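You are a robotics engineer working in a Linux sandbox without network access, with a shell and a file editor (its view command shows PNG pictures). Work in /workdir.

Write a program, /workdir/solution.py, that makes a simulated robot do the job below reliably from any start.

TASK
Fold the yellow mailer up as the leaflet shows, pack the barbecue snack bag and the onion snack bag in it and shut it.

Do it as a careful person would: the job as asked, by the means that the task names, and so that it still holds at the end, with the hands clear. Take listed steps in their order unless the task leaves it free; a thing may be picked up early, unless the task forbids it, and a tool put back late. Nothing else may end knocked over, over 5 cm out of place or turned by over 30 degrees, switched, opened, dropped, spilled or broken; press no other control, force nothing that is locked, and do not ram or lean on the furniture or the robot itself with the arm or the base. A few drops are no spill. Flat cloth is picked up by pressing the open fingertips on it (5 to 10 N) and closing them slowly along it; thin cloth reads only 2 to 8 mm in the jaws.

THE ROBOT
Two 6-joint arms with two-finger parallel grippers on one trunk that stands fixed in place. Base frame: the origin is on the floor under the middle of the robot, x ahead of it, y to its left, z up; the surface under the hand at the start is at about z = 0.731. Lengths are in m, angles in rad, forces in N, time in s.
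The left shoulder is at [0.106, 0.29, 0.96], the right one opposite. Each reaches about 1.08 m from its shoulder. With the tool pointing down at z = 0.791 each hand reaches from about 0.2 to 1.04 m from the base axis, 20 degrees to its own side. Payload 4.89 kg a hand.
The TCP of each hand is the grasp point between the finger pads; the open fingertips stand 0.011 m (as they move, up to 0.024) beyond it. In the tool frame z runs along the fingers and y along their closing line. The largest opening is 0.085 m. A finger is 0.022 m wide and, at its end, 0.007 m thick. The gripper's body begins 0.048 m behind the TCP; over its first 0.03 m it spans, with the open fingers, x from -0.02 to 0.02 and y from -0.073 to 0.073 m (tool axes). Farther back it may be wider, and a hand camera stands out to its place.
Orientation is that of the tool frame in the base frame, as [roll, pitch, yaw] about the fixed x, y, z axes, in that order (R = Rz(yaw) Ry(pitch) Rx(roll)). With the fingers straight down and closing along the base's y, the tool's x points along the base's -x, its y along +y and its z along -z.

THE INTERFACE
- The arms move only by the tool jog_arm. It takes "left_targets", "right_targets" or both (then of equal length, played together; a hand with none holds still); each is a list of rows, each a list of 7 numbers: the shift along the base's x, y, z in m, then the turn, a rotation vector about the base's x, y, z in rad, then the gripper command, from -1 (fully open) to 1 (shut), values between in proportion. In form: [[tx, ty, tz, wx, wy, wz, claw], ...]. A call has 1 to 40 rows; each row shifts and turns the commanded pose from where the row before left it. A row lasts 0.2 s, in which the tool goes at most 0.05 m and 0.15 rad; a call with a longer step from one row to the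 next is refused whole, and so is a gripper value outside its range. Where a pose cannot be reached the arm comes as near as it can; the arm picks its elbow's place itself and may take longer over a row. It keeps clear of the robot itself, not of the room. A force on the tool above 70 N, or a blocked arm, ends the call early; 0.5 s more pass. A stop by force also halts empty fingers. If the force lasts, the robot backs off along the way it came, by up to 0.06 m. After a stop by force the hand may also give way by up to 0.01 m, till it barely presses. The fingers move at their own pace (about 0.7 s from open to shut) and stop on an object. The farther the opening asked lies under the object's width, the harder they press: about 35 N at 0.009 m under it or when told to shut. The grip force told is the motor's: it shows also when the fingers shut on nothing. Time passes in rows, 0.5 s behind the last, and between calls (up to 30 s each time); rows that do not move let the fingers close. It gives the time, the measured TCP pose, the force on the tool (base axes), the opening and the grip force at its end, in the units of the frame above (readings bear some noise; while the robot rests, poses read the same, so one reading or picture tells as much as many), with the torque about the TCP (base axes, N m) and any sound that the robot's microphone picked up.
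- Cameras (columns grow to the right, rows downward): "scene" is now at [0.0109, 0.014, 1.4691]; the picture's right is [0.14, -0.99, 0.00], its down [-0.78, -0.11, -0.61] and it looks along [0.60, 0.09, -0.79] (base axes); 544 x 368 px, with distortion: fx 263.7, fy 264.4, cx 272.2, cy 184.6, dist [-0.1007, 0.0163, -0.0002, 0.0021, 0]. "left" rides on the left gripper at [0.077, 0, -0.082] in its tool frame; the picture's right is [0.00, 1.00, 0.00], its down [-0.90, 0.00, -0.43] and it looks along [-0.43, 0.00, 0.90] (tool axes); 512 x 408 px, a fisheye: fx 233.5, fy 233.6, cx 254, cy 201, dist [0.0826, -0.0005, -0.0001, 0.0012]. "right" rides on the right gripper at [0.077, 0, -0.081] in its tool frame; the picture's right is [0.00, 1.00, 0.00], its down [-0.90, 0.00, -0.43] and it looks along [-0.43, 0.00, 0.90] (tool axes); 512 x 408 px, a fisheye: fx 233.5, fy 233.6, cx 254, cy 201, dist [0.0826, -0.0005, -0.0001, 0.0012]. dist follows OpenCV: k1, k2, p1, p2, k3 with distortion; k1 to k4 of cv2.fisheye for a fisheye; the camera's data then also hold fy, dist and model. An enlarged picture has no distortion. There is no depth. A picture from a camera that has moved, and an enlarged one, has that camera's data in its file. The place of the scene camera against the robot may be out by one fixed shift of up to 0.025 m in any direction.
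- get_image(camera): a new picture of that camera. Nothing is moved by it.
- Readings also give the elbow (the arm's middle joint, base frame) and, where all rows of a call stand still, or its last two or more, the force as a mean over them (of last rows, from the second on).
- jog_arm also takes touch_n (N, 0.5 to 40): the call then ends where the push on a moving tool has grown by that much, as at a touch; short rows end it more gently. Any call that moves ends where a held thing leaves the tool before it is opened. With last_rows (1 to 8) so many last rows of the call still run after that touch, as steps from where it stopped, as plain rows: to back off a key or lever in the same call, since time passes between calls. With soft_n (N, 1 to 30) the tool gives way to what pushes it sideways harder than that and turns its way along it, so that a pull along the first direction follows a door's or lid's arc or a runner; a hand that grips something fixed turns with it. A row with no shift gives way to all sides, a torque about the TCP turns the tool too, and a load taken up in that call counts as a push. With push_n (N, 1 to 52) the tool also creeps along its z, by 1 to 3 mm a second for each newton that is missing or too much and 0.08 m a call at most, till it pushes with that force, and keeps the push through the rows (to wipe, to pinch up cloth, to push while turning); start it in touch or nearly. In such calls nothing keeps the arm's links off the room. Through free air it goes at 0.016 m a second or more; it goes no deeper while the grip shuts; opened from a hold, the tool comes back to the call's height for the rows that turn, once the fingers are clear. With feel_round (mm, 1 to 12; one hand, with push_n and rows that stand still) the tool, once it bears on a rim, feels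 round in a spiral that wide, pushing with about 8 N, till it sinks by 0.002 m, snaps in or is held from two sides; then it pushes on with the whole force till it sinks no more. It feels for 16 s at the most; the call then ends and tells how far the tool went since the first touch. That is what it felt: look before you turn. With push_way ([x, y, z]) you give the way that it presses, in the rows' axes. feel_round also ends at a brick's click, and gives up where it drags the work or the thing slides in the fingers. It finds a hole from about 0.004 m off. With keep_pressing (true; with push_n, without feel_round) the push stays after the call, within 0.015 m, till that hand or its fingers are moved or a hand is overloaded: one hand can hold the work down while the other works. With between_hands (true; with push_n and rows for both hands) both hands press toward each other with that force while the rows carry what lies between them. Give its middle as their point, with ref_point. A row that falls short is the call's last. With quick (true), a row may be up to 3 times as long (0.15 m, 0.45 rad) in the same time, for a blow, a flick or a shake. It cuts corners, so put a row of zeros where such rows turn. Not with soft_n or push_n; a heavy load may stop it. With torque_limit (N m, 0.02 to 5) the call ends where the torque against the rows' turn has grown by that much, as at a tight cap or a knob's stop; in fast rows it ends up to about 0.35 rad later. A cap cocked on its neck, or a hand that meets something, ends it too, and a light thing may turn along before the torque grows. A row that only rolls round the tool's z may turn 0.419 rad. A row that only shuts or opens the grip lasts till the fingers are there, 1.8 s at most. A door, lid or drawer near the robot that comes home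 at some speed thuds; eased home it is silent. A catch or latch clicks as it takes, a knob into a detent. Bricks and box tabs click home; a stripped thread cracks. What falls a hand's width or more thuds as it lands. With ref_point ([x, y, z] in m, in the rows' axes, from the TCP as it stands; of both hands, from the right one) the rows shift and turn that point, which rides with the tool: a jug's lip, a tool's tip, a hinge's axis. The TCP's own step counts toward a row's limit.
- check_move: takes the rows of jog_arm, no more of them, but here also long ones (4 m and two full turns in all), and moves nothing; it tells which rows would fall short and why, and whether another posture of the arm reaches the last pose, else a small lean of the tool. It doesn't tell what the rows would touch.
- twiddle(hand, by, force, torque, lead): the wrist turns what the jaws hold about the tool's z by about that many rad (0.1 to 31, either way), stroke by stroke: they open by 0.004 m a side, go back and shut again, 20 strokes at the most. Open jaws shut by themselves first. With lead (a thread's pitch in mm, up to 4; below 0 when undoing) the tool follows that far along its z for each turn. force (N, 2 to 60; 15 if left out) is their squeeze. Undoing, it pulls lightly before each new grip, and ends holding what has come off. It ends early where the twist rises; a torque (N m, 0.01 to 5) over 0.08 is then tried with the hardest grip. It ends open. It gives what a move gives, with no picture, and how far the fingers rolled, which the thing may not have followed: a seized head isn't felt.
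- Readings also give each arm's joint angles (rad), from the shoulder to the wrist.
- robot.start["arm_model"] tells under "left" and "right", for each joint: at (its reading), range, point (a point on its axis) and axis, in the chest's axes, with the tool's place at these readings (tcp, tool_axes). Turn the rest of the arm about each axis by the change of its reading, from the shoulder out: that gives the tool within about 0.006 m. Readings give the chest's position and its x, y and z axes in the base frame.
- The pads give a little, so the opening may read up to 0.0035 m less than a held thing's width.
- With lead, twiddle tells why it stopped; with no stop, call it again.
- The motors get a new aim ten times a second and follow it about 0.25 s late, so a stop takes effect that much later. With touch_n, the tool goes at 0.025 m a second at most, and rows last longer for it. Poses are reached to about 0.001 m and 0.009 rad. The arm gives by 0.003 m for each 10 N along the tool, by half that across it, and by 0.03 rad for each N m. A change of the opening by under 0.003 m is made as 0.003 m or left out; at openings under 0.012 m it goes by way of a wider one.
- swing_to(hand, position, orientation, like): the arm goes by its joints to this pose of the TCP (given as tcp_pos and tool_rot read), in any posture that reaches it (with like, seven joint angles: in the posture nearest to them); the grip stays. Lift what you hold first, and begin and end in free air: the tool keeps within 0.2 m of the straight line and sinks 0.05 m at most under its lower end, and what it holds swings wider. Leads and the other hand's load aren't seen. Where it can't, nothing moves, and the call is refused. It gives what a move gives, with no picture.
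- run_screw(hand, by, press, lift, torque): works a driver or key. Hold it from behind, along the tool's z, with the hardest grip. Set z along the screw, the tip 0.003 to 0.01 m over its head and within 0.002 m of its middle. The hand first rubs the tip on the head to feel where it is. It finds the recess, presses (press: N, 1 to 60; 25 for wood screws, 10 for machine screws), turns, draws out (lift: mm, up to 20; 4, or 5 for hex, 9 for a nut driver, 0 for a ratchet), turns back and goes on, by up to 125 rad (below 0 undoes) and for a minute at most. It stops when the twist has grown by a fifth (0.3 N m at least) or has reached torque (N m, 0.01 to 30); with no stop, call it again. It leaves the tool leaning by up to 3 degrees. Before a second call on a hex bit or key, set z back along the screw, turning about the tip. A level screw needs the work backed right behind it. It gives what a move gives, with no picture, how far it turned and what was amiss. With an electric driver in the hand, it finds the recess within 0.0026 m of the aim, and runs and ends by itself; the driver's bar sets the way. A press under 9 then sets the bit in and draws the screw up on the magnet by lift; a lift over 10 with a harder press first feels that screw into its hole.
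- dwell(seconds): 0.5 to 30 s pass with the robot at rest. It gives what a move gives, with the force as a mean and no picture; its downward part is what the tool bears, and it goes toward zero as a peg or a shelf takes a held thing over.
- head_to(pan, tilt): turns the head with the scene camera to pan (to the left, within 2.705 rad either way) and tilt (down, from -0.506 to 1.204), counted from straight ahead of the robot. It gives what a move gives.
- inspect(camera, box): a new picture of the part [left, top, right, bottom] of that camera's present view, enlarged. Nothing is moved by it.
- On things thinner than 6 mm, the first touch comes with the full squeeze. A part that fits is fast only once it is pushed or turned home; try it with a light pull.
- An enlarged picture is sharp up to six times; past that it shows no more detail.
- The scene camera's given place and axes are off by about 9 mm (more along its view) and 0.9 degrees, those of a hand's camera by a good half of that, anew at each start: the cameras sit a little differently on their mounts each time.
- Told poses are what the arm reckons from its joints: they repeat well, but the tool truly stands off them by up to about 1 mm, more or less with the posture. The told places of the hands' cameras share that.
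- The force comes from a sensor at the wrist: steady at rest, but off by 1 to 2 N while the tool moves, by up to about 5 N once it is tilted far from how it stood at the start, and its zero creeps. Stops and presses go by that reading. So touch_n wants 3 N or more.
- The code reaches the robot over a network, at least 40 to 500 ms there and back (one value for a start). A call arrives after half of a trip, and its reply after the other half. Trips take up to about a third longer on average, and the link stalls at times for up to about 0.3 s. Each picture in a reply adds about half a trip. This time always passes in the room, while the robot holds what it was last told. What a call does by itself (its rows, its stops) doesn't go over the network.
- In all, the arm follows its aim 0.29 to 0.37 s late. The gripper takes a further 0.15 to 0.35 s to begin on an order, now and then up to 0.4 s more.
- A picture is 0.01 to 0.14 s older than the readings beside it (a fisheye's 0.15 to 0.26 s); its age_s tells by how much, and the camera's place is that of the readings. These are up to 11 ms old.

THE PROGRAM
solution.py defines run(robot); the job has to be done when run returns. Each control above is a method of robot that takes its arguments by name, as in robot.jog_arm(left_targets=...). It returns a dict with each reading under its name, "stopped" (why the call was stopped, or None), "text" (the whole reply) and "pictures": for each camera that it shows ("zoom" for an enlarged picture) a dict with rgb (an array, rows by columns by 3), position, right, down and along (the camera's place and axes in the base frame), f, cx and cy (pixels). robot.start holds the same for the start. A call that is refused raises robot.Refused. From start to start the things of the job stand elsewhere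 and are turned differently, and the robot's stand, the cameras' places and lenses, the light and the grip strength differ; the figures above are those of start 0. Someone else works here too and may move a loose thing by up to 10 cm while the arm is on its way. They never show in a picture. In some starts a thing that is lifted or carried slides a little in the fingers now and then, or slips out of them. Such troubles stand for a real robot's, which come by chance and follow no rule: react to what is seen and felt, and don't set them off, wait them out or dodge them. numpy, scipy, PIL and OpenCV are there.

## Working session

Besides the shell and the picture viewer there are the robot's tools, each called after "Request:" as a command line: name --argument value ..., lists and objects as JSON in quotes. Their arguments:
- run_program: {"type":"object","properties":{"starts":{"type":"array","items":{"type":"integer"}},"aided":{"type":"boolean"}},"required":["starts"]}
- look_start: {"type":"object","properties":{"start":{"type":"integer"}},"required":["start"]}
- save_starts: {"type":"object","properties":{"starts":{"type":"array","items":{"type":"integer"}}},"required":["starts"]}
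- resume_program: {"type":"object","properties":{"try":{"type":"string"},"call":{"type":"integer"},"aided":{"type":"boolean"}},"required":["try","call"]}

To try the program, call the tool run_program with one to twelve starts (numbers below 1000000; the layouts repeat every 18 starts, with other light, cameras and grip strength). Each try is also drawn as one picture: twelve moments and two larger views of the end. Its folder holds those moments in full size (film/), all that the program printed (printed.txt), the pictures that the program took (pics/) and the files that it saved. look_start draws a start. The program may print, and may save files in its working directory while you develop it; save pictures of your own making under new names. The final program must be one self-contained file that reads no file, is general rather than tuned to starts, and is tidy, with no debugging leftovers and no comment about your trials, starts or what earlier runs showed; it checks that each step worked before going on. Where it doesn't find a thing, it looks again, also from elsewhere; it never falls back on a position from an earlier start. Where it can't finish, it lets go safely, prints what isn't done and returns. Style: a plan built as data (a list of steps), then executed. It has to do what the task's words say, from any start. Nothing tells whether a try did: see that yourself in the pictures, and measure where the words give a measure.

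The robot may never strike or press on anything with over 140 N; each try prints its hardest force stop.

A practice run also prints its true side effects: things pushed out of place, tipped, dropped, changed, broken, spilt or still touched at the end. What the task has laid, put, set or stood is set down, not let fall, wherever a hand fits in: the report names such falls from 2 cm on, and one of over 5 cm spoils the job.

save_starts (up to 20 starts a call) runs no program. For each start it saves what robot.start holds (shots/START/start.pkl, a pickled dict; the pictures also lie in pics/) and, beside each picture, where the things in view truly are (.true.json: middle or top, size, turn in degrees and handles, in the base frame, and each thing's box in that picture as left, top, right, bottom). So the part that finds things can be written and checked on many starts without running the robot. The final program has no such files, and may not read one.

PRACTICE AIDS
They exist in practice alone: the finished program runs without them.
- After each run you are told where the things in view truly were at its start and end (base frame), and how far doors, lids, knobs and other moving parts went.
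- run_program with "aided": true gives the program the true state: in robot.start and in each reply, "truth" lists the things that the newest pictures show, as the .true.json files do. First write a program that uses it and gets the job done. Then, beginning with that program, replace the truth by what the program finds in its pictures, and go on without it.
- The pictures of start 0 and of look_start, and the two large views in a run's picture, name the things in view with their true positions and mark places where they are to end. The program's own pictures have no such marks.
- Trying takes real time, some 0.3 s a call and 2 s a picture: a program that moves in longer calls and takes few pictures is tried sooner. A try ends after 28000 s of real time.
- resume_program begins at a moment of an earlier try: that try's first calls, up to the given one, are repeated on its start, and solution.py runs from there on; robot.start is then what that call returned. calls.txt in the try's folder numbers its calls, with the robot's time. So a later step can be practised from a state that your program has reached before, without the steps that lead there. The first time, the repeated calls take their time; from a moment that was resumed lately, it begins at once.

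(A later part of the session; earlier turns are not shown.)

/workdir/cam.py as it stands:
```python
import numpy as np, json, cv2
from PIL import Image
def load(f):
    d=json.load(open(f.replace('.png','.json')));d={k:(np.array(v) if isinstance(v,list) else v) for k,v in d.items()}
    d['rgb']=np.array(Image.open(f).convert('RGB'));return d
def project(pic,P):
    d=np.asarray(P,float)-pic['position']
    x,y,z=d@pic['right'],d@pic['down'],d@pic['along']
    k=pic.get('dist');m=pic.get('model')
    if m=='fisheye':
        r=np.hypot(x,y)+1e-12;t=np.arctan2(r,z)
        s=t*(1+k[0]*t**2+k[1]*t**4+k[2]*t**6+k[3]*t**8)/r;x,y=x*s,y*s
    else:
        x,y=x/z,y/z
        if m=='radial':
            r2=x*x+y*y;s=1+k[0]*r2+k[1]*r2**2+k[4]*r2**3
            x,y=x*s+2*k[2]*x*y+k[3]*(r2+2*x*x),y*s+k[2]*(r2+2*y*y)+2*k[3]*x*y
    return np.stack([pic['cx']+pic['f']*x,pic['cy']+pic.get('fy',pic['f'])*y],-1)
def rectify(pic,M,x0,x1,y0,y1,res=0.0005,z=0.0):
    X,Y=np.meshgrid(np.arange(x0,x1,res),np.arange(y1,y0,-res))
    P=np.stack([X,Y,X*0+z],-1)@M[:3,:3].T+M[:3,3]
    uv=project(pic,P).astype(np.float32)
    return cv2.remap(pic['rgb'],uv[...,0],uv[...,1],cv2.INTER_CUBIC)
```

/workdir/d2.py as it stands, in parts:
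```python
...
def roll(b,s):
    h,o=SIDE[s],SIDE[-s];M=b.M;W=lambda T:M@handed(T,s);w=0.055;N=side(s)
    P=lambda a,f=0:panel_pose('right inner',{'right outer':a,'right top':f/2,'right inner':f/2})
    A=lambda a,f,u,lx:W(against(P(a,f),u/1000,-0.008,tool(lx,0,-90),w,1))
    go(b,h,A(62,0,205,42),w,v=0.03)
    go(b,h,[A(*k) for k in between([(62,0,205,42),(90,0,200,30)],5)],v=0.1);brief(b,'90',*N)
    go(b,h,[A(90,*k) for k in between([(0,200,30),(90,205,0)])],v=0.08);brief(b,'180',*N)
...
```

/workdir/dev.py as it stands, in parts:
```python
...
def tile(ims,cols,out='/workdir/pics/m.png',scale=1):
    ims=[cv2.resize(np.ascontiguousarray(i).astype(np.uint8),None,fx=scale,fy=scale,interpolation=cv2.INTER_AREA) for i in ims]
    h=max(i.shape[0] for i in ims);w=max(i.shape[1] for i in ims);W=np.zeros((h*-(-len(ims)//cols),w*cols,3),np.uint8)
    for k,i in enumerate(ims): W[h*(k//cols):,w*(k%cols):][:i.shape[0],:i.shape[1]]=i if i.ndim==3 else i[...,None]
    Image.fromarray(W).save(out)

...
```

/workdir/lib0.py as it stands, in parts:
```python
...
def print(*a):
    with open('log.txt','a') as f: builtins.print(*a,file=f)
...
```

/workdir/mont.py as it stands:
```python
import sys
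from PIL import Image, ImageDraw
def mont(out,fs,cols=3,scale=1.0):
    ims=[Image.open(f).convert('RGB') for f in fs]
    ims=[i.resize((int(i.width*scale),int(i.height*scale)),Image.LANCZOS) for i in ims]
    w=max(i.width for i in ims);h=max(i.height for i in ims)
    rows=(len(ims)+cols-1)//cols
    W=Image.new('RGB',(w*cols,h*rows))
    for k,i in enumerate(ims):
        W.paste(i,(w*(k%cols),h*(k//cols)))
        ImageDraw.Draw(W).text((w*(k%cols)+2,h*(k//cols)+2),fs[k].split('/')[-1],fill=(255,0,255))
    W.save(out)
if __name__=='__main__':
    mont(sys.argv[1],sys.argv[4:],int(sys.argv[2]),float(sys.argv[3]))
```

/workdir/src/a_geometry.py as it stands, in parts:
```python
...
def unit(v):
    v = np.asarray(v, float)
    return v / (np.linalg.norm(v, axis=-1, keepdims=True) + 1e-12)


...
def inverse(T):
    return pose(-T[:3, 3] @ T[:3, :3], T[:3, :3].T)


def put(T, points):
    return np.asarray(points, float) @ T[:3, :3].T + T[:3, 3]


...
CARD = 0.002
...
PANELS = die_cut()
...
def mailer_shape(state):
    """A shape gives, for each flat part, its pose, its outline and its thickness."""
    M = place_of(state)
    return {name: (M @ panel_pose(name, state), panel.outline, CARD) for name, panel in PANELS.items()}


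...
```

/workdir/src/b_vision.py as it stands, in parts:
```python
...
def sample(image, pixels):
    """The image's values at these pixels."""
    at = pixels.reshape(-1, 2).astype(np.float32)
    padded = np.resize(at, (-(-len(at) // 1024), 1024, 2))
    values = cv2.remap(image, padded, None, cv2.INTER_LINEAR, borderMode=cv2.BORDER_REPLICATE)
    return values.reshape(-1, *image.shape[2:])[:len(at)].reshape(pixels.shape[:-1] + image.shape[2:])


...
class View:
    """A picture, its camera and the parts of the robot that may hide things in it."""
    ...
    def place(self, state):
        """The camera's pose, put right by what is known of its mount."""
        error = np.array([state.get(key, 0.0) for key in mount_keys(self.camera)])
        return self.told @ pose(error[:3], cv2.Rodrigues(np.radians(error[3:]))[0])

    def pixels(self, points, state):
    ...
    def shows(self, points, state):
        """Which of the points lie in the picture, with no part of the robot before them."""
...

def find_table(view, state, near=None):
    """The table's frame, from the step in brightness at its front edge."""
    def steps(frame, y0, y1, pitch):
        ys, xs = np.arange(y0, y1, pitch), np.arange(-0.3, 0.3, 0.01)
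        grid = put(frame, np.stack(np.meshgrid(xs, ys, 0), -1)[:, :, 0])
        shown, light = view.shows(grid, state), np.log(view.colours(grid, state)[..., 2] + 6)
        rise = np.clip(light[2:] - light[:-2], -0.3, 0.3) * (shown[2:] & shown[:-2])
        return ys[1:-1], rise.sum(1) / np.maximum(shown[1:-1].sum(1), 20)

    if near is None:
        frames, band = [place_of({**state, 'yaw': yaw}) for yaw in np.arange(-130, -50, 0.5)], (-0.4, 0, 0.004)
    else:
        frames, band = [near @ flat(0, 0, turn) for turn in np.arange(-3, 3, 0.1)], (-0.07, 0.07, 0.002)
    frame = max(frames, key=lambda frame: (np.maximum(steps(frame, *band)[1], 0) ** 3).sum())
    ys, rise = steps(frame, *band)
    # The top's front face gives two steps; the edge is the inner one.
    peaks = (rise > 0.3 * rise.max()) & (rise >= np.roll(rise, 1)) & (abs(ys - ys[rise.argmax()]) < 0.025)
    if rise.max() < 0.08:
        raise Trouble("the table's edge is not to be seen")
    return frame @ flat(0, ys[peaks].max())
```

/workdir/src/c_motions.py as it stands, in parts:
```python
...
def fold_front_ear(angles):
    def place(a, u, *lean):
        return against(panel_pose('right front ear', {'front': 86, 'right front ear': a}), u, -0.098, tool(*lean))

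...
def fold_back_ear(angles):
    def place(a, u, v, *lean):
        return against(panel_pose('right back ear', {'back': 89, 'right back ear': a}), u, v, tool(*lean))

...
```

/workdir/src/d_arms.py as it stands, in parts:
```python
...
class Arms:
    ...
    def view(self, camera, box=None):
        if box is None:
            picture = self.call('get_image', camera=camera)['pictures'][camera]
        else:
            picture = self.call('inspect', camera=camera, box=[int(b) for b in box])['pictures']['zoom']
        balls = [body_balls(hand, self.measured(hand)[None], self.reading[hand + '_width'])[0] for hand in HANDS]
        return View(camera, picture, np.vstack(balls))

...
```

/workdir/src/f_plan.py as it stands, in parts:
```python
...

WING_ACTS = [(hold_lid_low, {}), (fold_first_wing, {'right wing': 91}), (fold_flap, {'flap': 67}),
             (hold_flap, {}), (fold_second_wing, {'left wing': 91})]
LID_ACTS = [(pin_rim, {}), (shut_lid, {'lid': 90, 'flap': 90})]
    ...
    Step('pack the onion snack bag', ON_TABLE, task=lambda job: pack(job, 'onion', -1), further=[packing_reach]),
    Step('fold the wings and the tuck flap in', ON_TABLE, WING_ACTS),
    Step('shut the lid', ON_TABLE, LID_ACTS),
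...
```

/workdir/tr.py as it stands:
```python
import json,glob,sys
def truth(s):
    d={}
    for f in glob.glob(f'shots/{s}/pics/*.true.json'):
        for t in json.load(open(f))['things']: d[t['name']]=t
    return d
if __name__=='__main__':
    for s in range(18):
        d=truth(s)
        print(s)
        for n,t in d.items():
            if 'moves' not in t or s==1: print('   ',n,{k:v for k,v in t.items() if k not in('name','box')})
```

View /workdir/runs/042_start13/film.png

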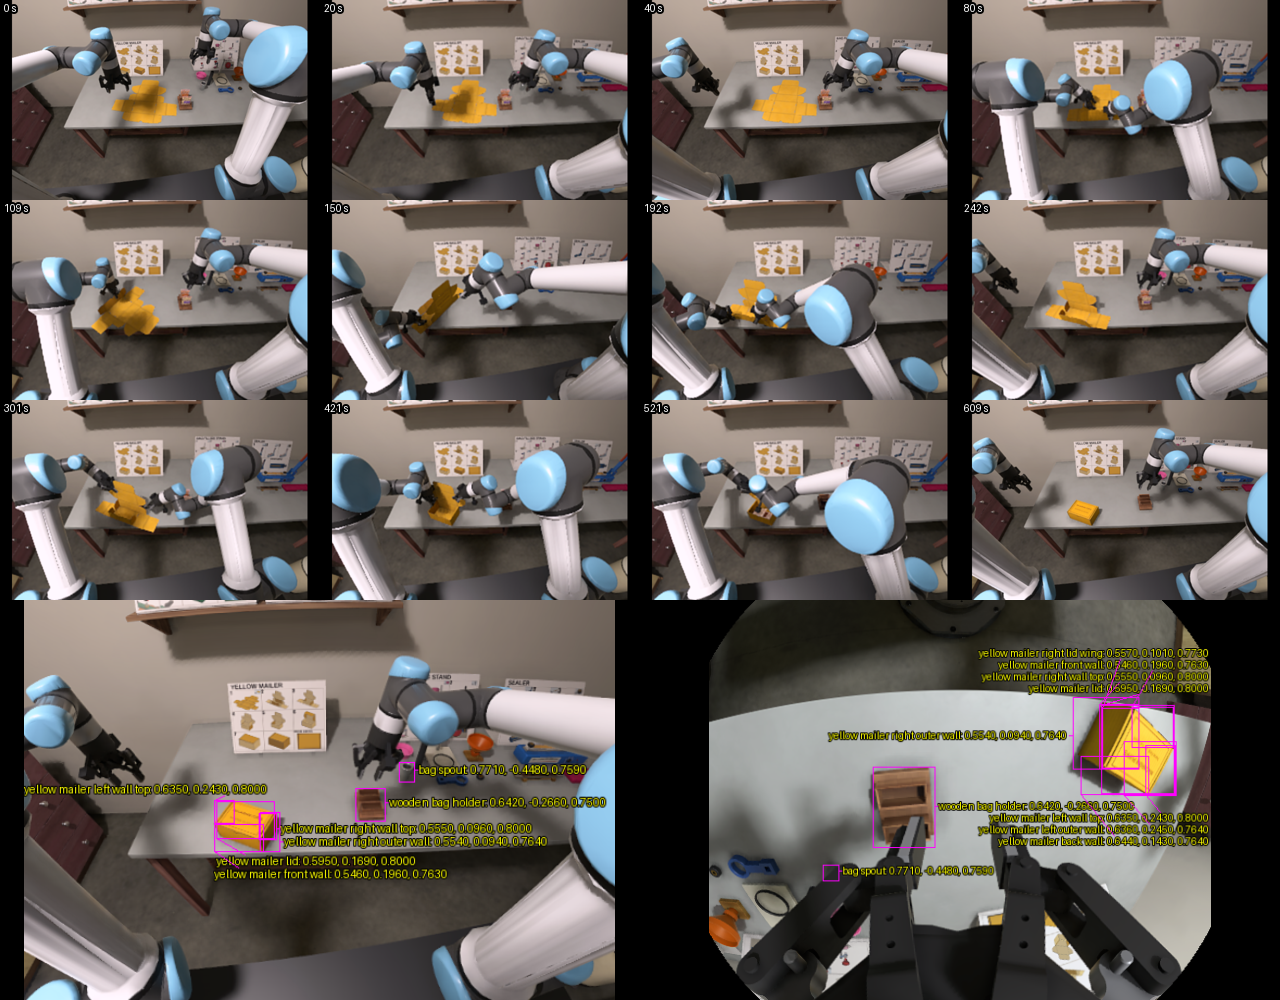

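```bash
cd /workdir && tail -22 runs/042_start4/calls.txt; sed -n 168,186p runs/042_start13/calls.txt; ls runs/002*/pics | head -30; grep -l "click" runs/*/log.txt runs/*/printed.txt 2>/dev/null
```

```text
173 346.0 s jog_arm
174 347.6 s jog_arm
175 349.4 s jog_arm
176 349.5 s inspect
177 350.8 s jog_arm
178 353.3 s jog_arm
179 354.7 s jog_arm
180 355.8 s jog_arm
181 357.8 s jog_arm
182 359.2 s jog_arm
183 361.4 s jog_arm
184 364.8 s jog_arm
185 366.8 s jog_arm
186 370.6 s jog_arm
187 378.0 s jog_arm
188 379.4 s jog_arm
189 380.6 s jog_arm
190 381.9 s jog_arm
191 383.7 s jog_arm
192 383.8 s get_image
193 383.9 s get_image
194 384.1 s get_image
168 334.2 s jog_arm
169 334.3 s inspect
170 335.6 s jog_arm
171 337.9 s jog_arm
172 339.3 s jog_arm
173 340.4 s jog_arm
174 342.4 s jog_arm
175 343.9 s jog_arm
176 346.0 s jog_arm
177 349.4 s jog_arm
178 351.4 s jog_arm
179 355.2 s jog_arm
180 362.6 s jog_arm
181 364.0 s jog_arm
182 365.1 s jog_arm
183 366.7 s jog_arm
184 368.5 s jog_arm
185 370.0 s jog_arm
186 371.8 s jog_arm
000_left.json
000_left.png
000_right.json
000_right.png
000_scene.json
000_scene.png
001_zoom.json
001_zoom.png
002_zoom.json
002_zoom.png
003_zoom.json
003_zoom.png
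004_zoom.json
004_zoom.png
005_zoom.json
005_zoom.png
006_zoom.json
006_zoom.png
007_zoom.json
007_zoom.png
008_zoom.json
008_zoom.png
009_zoom.json
009_zoom.png
010_zoom.json
010_zoom.png
011_zoom.json
011_zoom.png
runs/032_start13/log.txt
runs/033_start13/log.txt
runs/034_start13/log.txt
runs/042_start13/log.txt
runs/042_start4/log.txt
runs/042_start4/printed.txt
```

```bash
cd /workdir && python3 mont.py pics/m.png 3 0.8 runs/002*/pics/00[1-6]_zoom.png; grep -B3 -A3 click runs/03[234]_start13/log.txt | cut -c1-330 | sed -e "s/'//g; s/ wall//g; s/right /R/g; s/left /L/g; s/ ear/E/g; s/  */ /g; s/runs.//; s/_start13.log.txt//"
```

```text
032-head pan, tilt: [-0.145, 0.848] [stopped, text, clock, left_tcp_pos, left_tool_rot, left_force, left_mean force, left_moment, left_width, left_gripper_force, left_joint angles, left_elbow, right_tcp_pos, right_tool_rot, right_force, right_mean force, right_moment, right
032-opened [89.7, 80.8, 98.5, 89.5, 89.5, 86.0, 90.8] 0
032-above [89.7, 81.3, 98.1, 89.5, 89.5, 86.0, 90.8] 0
032: > [heard: click, click]
032-0.074 [89.7, 88.4, 91.0, 89.5, 89.5, 87.1, 90.8] 0
032- L[-0.0854 -0.0093 0.0975] F [-0.2 -3.4 11.4] w 0.0 16.6
032-0.072 [89.6, 88.4, 91.0, 89.5, 89.5, 87.1, 90.8] 0
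--
033- L[-0.0837 -0.0047 0.0487] F [ 1.3 -1. 1.9] w 0.0064 20.8
033-opened [89.7, 84.5, 94.9, 89.5, 89.5, 85.7, 91.0] 0
033-above [89.7, 84.5, 94.9, 89.5, 89.5, 85.7, 91.0] 0
033: > [heard: click, click]
033-pressed [89.6, 89.3, 90.2, 89.5, 89.5, 87.1, 91.0] 0
033- L[-0.0834 -0.0042 0.0979] F [-0.1 -1.9 5.3] w 0.0 10.8
033-## view(b) 220.8
--
034- > [stops so far: 1]
034- > [stops so far: 1]
034-above [89.6, 84.6, 94.8, 89.5, 89.5, 87.3, 87.9] 0
034: > [heard: click, click, stops so far: 1]
034-pressed [89.7, 89.2, 90.2, 89.5, 89.5, 89.1, 88.3] 0
034- R[ 0.0832 -0.0044 0.098 ] F [ 0.5 -0.6 4.9] w 0.0 11.0
034- > [stops so far: 1]
```

View /workdir/pics/m.png

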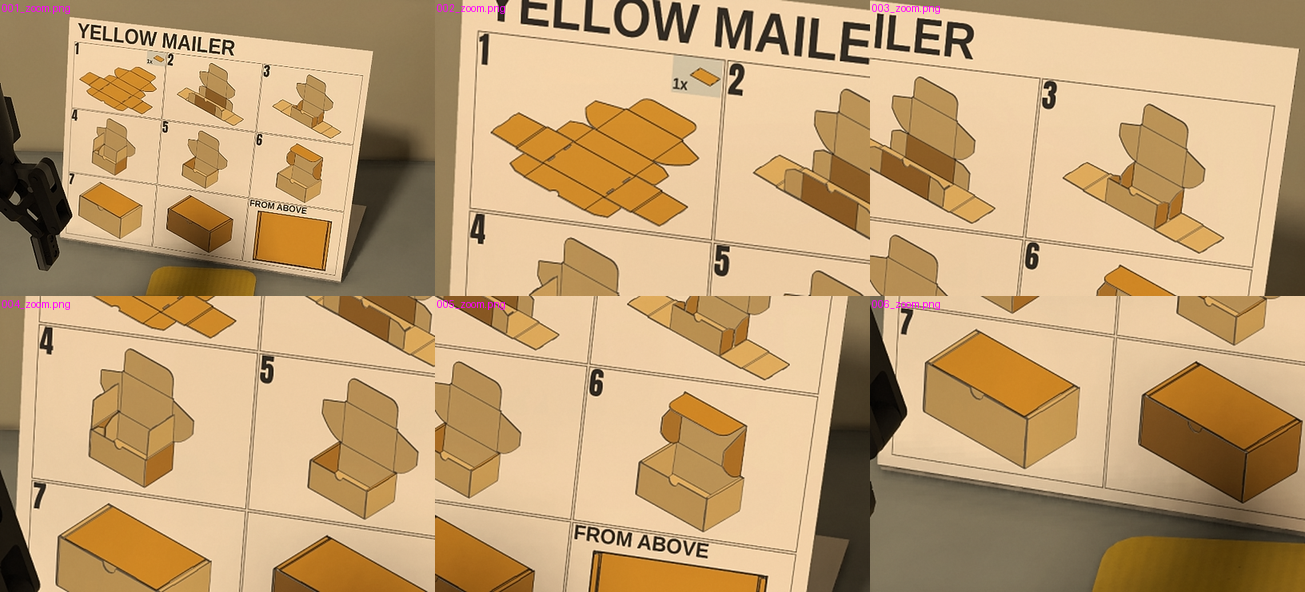

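```bash
cd /workdir && cat >> dev.py <<'EOF'
def live(st): return {k:(globals()[v] if k=='shape' else v) for k,v in st.items()} if st else st
def looks(run,n=None):
    for f in sorted(glob.glob(f'/workdir/runs/{run}/look*.pkl')):
        k=int(f[-8:-4])
        if n is not None and k not in n: continue
        st,fo,sp,vs,tr,table,m,h=pickle.load(open(f,'rb'))[:8];V=[]
        for c,d,b,g in vs: v=View(c,d,b);v.grey=g;V.append(v)
        yield dict(n=k,state=live(st),found=live(fo),spreads=sp,views=V,truth=tr,table=table,mailer=live(m),holder=live(h),run=f.split('/')[-2])
EOF
python3 - <<'EOF'
exec(open('dev.py').read())
ims=[]
for L in looks('042_start13',[101,161,260]):
    for v in L['views']: ims.append(cv2.resize(v.rgb,(512,408)));print(v.rgb.shape)
tile(ims,3,scale=0.85)
EOF
```

```text
(371, 544, 3)
(408, 512, 3)
(408, 512, 3)
(371, 544, 3)
(408, 512, 3)
(408, 512, 3)
(371, 544, 3)
(408, 512, 3)
```

View /workdir/pics/m.png

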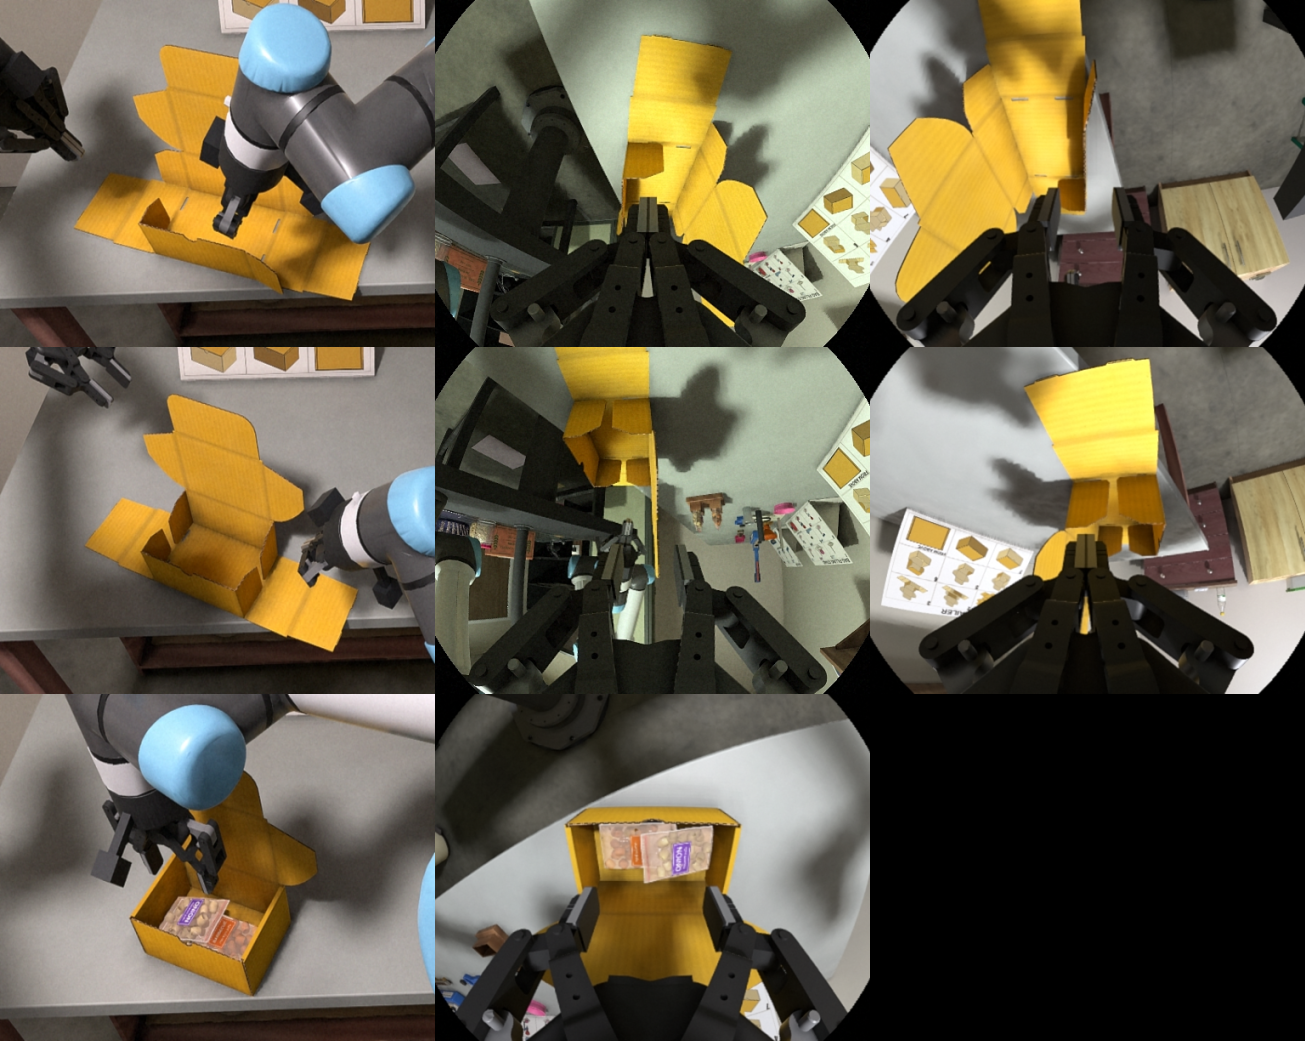

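```bash
cd /workdir && python3 - <<'EOF'
p='src/b_vision.py';s=open(p).read()
s=s.replace('''def find_table(''','''def hidden(points, eye, shape):
    """Which of the points lie behind a part of the shape."""
    behind = np.zeros(len(points), bool)
    for T, outline, _ in shape.values():
        start, ends = put(inverse(T), eye), put(inverse(T), points)
        crossings = (start + (ends - start) * start[2] / (start[2] - ends[:, 2:] + 1e-12))[:, :2]
        inside = ((crossings > outline.min(0)) & (crossings < outline.max(0))).all(1)
        behind |= inside & (ends[:, 2] * np.sign(start[2]) < -0.004)
    return behind


def edge_strength(view, state, name):
    """For the points in sight on a panel's free edges: from 0 on plain colour to 1 on a sharp line."""
    panel, shape = PANELS[name], mailer_shape(state)
    ring = np.vstack([np.linspace(a, b, int(np.linalg.norm(b - a) / 0.004) + 1, endpoint=False)
                      for a, b in zip(panel.outline, np.roll(panel.outline, -1, 0))])
    points = put(shape[name][0], np.c_[ring, np.full(len(ring), CARD / 2)])
    at = view.pixels(points, state)
    along = unit(np.roll(at, -1, 0) - np.roll(at, 1, 0))
    lines = at[:, None] + np.arange(-2, 2.1)[:, None] * (along[:, ::-1] * [1, -1])[:, None]
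    light = np.log(np.array([sample(view.rgb, lines + k * along[:, None]) for k in (-2, 0, 2)]) + 20)
    sharp = np.ptp(light.mean(0), axis=1).max(1) - np.ptp(light.mean(2), axis=0).max(1)
    free = ring @ panel.out[:2] > panel.crease + 0.015
    return np.clip(sharp / 0.15, 0, 1)[free & view.shows(points, state) & ~hidden(points, view.place(state)[:3, 3], shape)]


def crease_angle(views, state, name):
    """The angle at which the panel's edges best match the pictures."""
    def match(angle):
        return sum((edge_strength(view, {**state, name: angle}, name) - 0.5).sum() for view in views)

    rough = max(range(-24, 150, 3), key=match)
    return max(range(rough - 2, rough + 3), key=match)


def find_table(''');open(p,'w').write(s)
EOF
cat > t2.py <<'EOF'
exec(open('dev.py').read())
TN={'left wing':'left lid wing','right wing':'right lid wing','flap':'tuck flap'}
for L in looks(sys.argv[1]):
    if len(L['views'])<3 or not L['found']: continue
    out=[];t0=time.time()
    for n in ['left front ear','left back ear','right front ear','right back ear','right wing','flap','left wing']:
        if 'ear' in n and L['found'].get(n.split()[0]+' outer'): continue
        sc=np.array([sum((edge_strength(v,{**L['found'],n:a},n)-.5).sum() for v in L['views']) for a in range(-24,150,3)]);A=np.arange(-24,150,3)
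        a=A[sc.argmax()];t=L['truth'].get(TN.get(n,n),{}).get('now',L['found'].get(n,0))
        out.append('%s%d/%d(%d,%d)'%('!!' if abs(a-t)>12 else '',a,t,sc.max(),sc[abs(A-a)>20].max()))
    print(L['n'],*out,'%.1f'%(time.time()-t0))
EOF
python3 t2.py '042_*'
```

```text
49 -15/-12(33,-15) 3/0(45,-10) -12/-12(25,-5) 0/0(31,-8) 0/0(60,-17) 0/0(90,-6) 3/0(58,-4) 2.1
75 -9/-12(16,-2) -3/0(42,-3) -12/-12(27,-7) -3/-1(49,-10) 0/0(47,0) -3/1(35,0) -3/0(35,1) 2.1
101 90/86(39,16) 0/-1(30,-16) -12/-12(34,-8) 0/0(10,-8) 3/0(19,1) 6/1(21,-7) 0/0(39,-5) 2.1
118 87/86(47,-5) 90/89(51,8) !!-15/0(35,-15) 0/-1(37,-20) 3/0(32,-15) 3/1(51,-15) 0/0(49,2) 2.1
145 90/86(29,15) 90/89(33,-10) 84/84(42,14) -3/-1(27,-8) 0/0(20,0) 3/1(34,-11) 0/0(39,-5) 2.1
161 90/88(43,2) 90/89(45,0) 84/84(51,0) 87/86(50,11) 3/0(46,-11) 3/0(59,-14) 3/0(35,-5) 2.1
190 93/86(45,4) 93/89(50,-5) -3/0(18,-1) 3/0(61,-22) 0/0(55,-18) 1.6
220 0/0(58,-12) 3/0(57,-14) 3/0(37,-13) 1.0
275 90/89(41,6) 3/0(50,-1) 0/0(26,-7) 1.0
283 87/89(49,-1) 66/67(59,11) 0/0(18,-5) 1.0
300 93/89(39,13) 66/67(75,-14) 96/91(50,3) 1.0
315 !!117/89(14,12) 84/91(13,5) 93/89(21,0) 1.1
57 -9/-12(33,-15) 0/0(44,-13) -12/-12(25,-8) 0/0(28,-10) 0/0(47,-23) 0/0(90,-11) 0/0(56,-10) 2.0
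83 -6/-12(14,-4) -3/0(29,-6) -12/-12(28,-1) -3/-1(46,-7) 0/0(48,-1) 0/1(34,8) 0/0(26,-5) 2.1
109 90/85(40,12) 0/-1(37,-21) -12/-12(37,-19) -3/0(15,-10) 0/0(18,0) 3/1(23,-10) 3/0(38,-10) 2.1
125 87/85(43,-1) 93/91(49,0) -12/0(28,-26) 0/-1(32,-17) 0/0(30,-8) 3/1(56,-13) 0/0(50,-12) 2.2
152 87/85(29,16) 90/91(32,-11) 87/85(46,13) 0/-1(24,-15) 0/0(23,-4) 0/1(31,-10) 0/0(39,-9) 2.2
168 87/88(35,3) 93/91(34,-2) 84/85(48,-3) 87/88(49,9) 0/0(48,-14) 6/1(59,-8) 3/0(39,-3) 2.2
```

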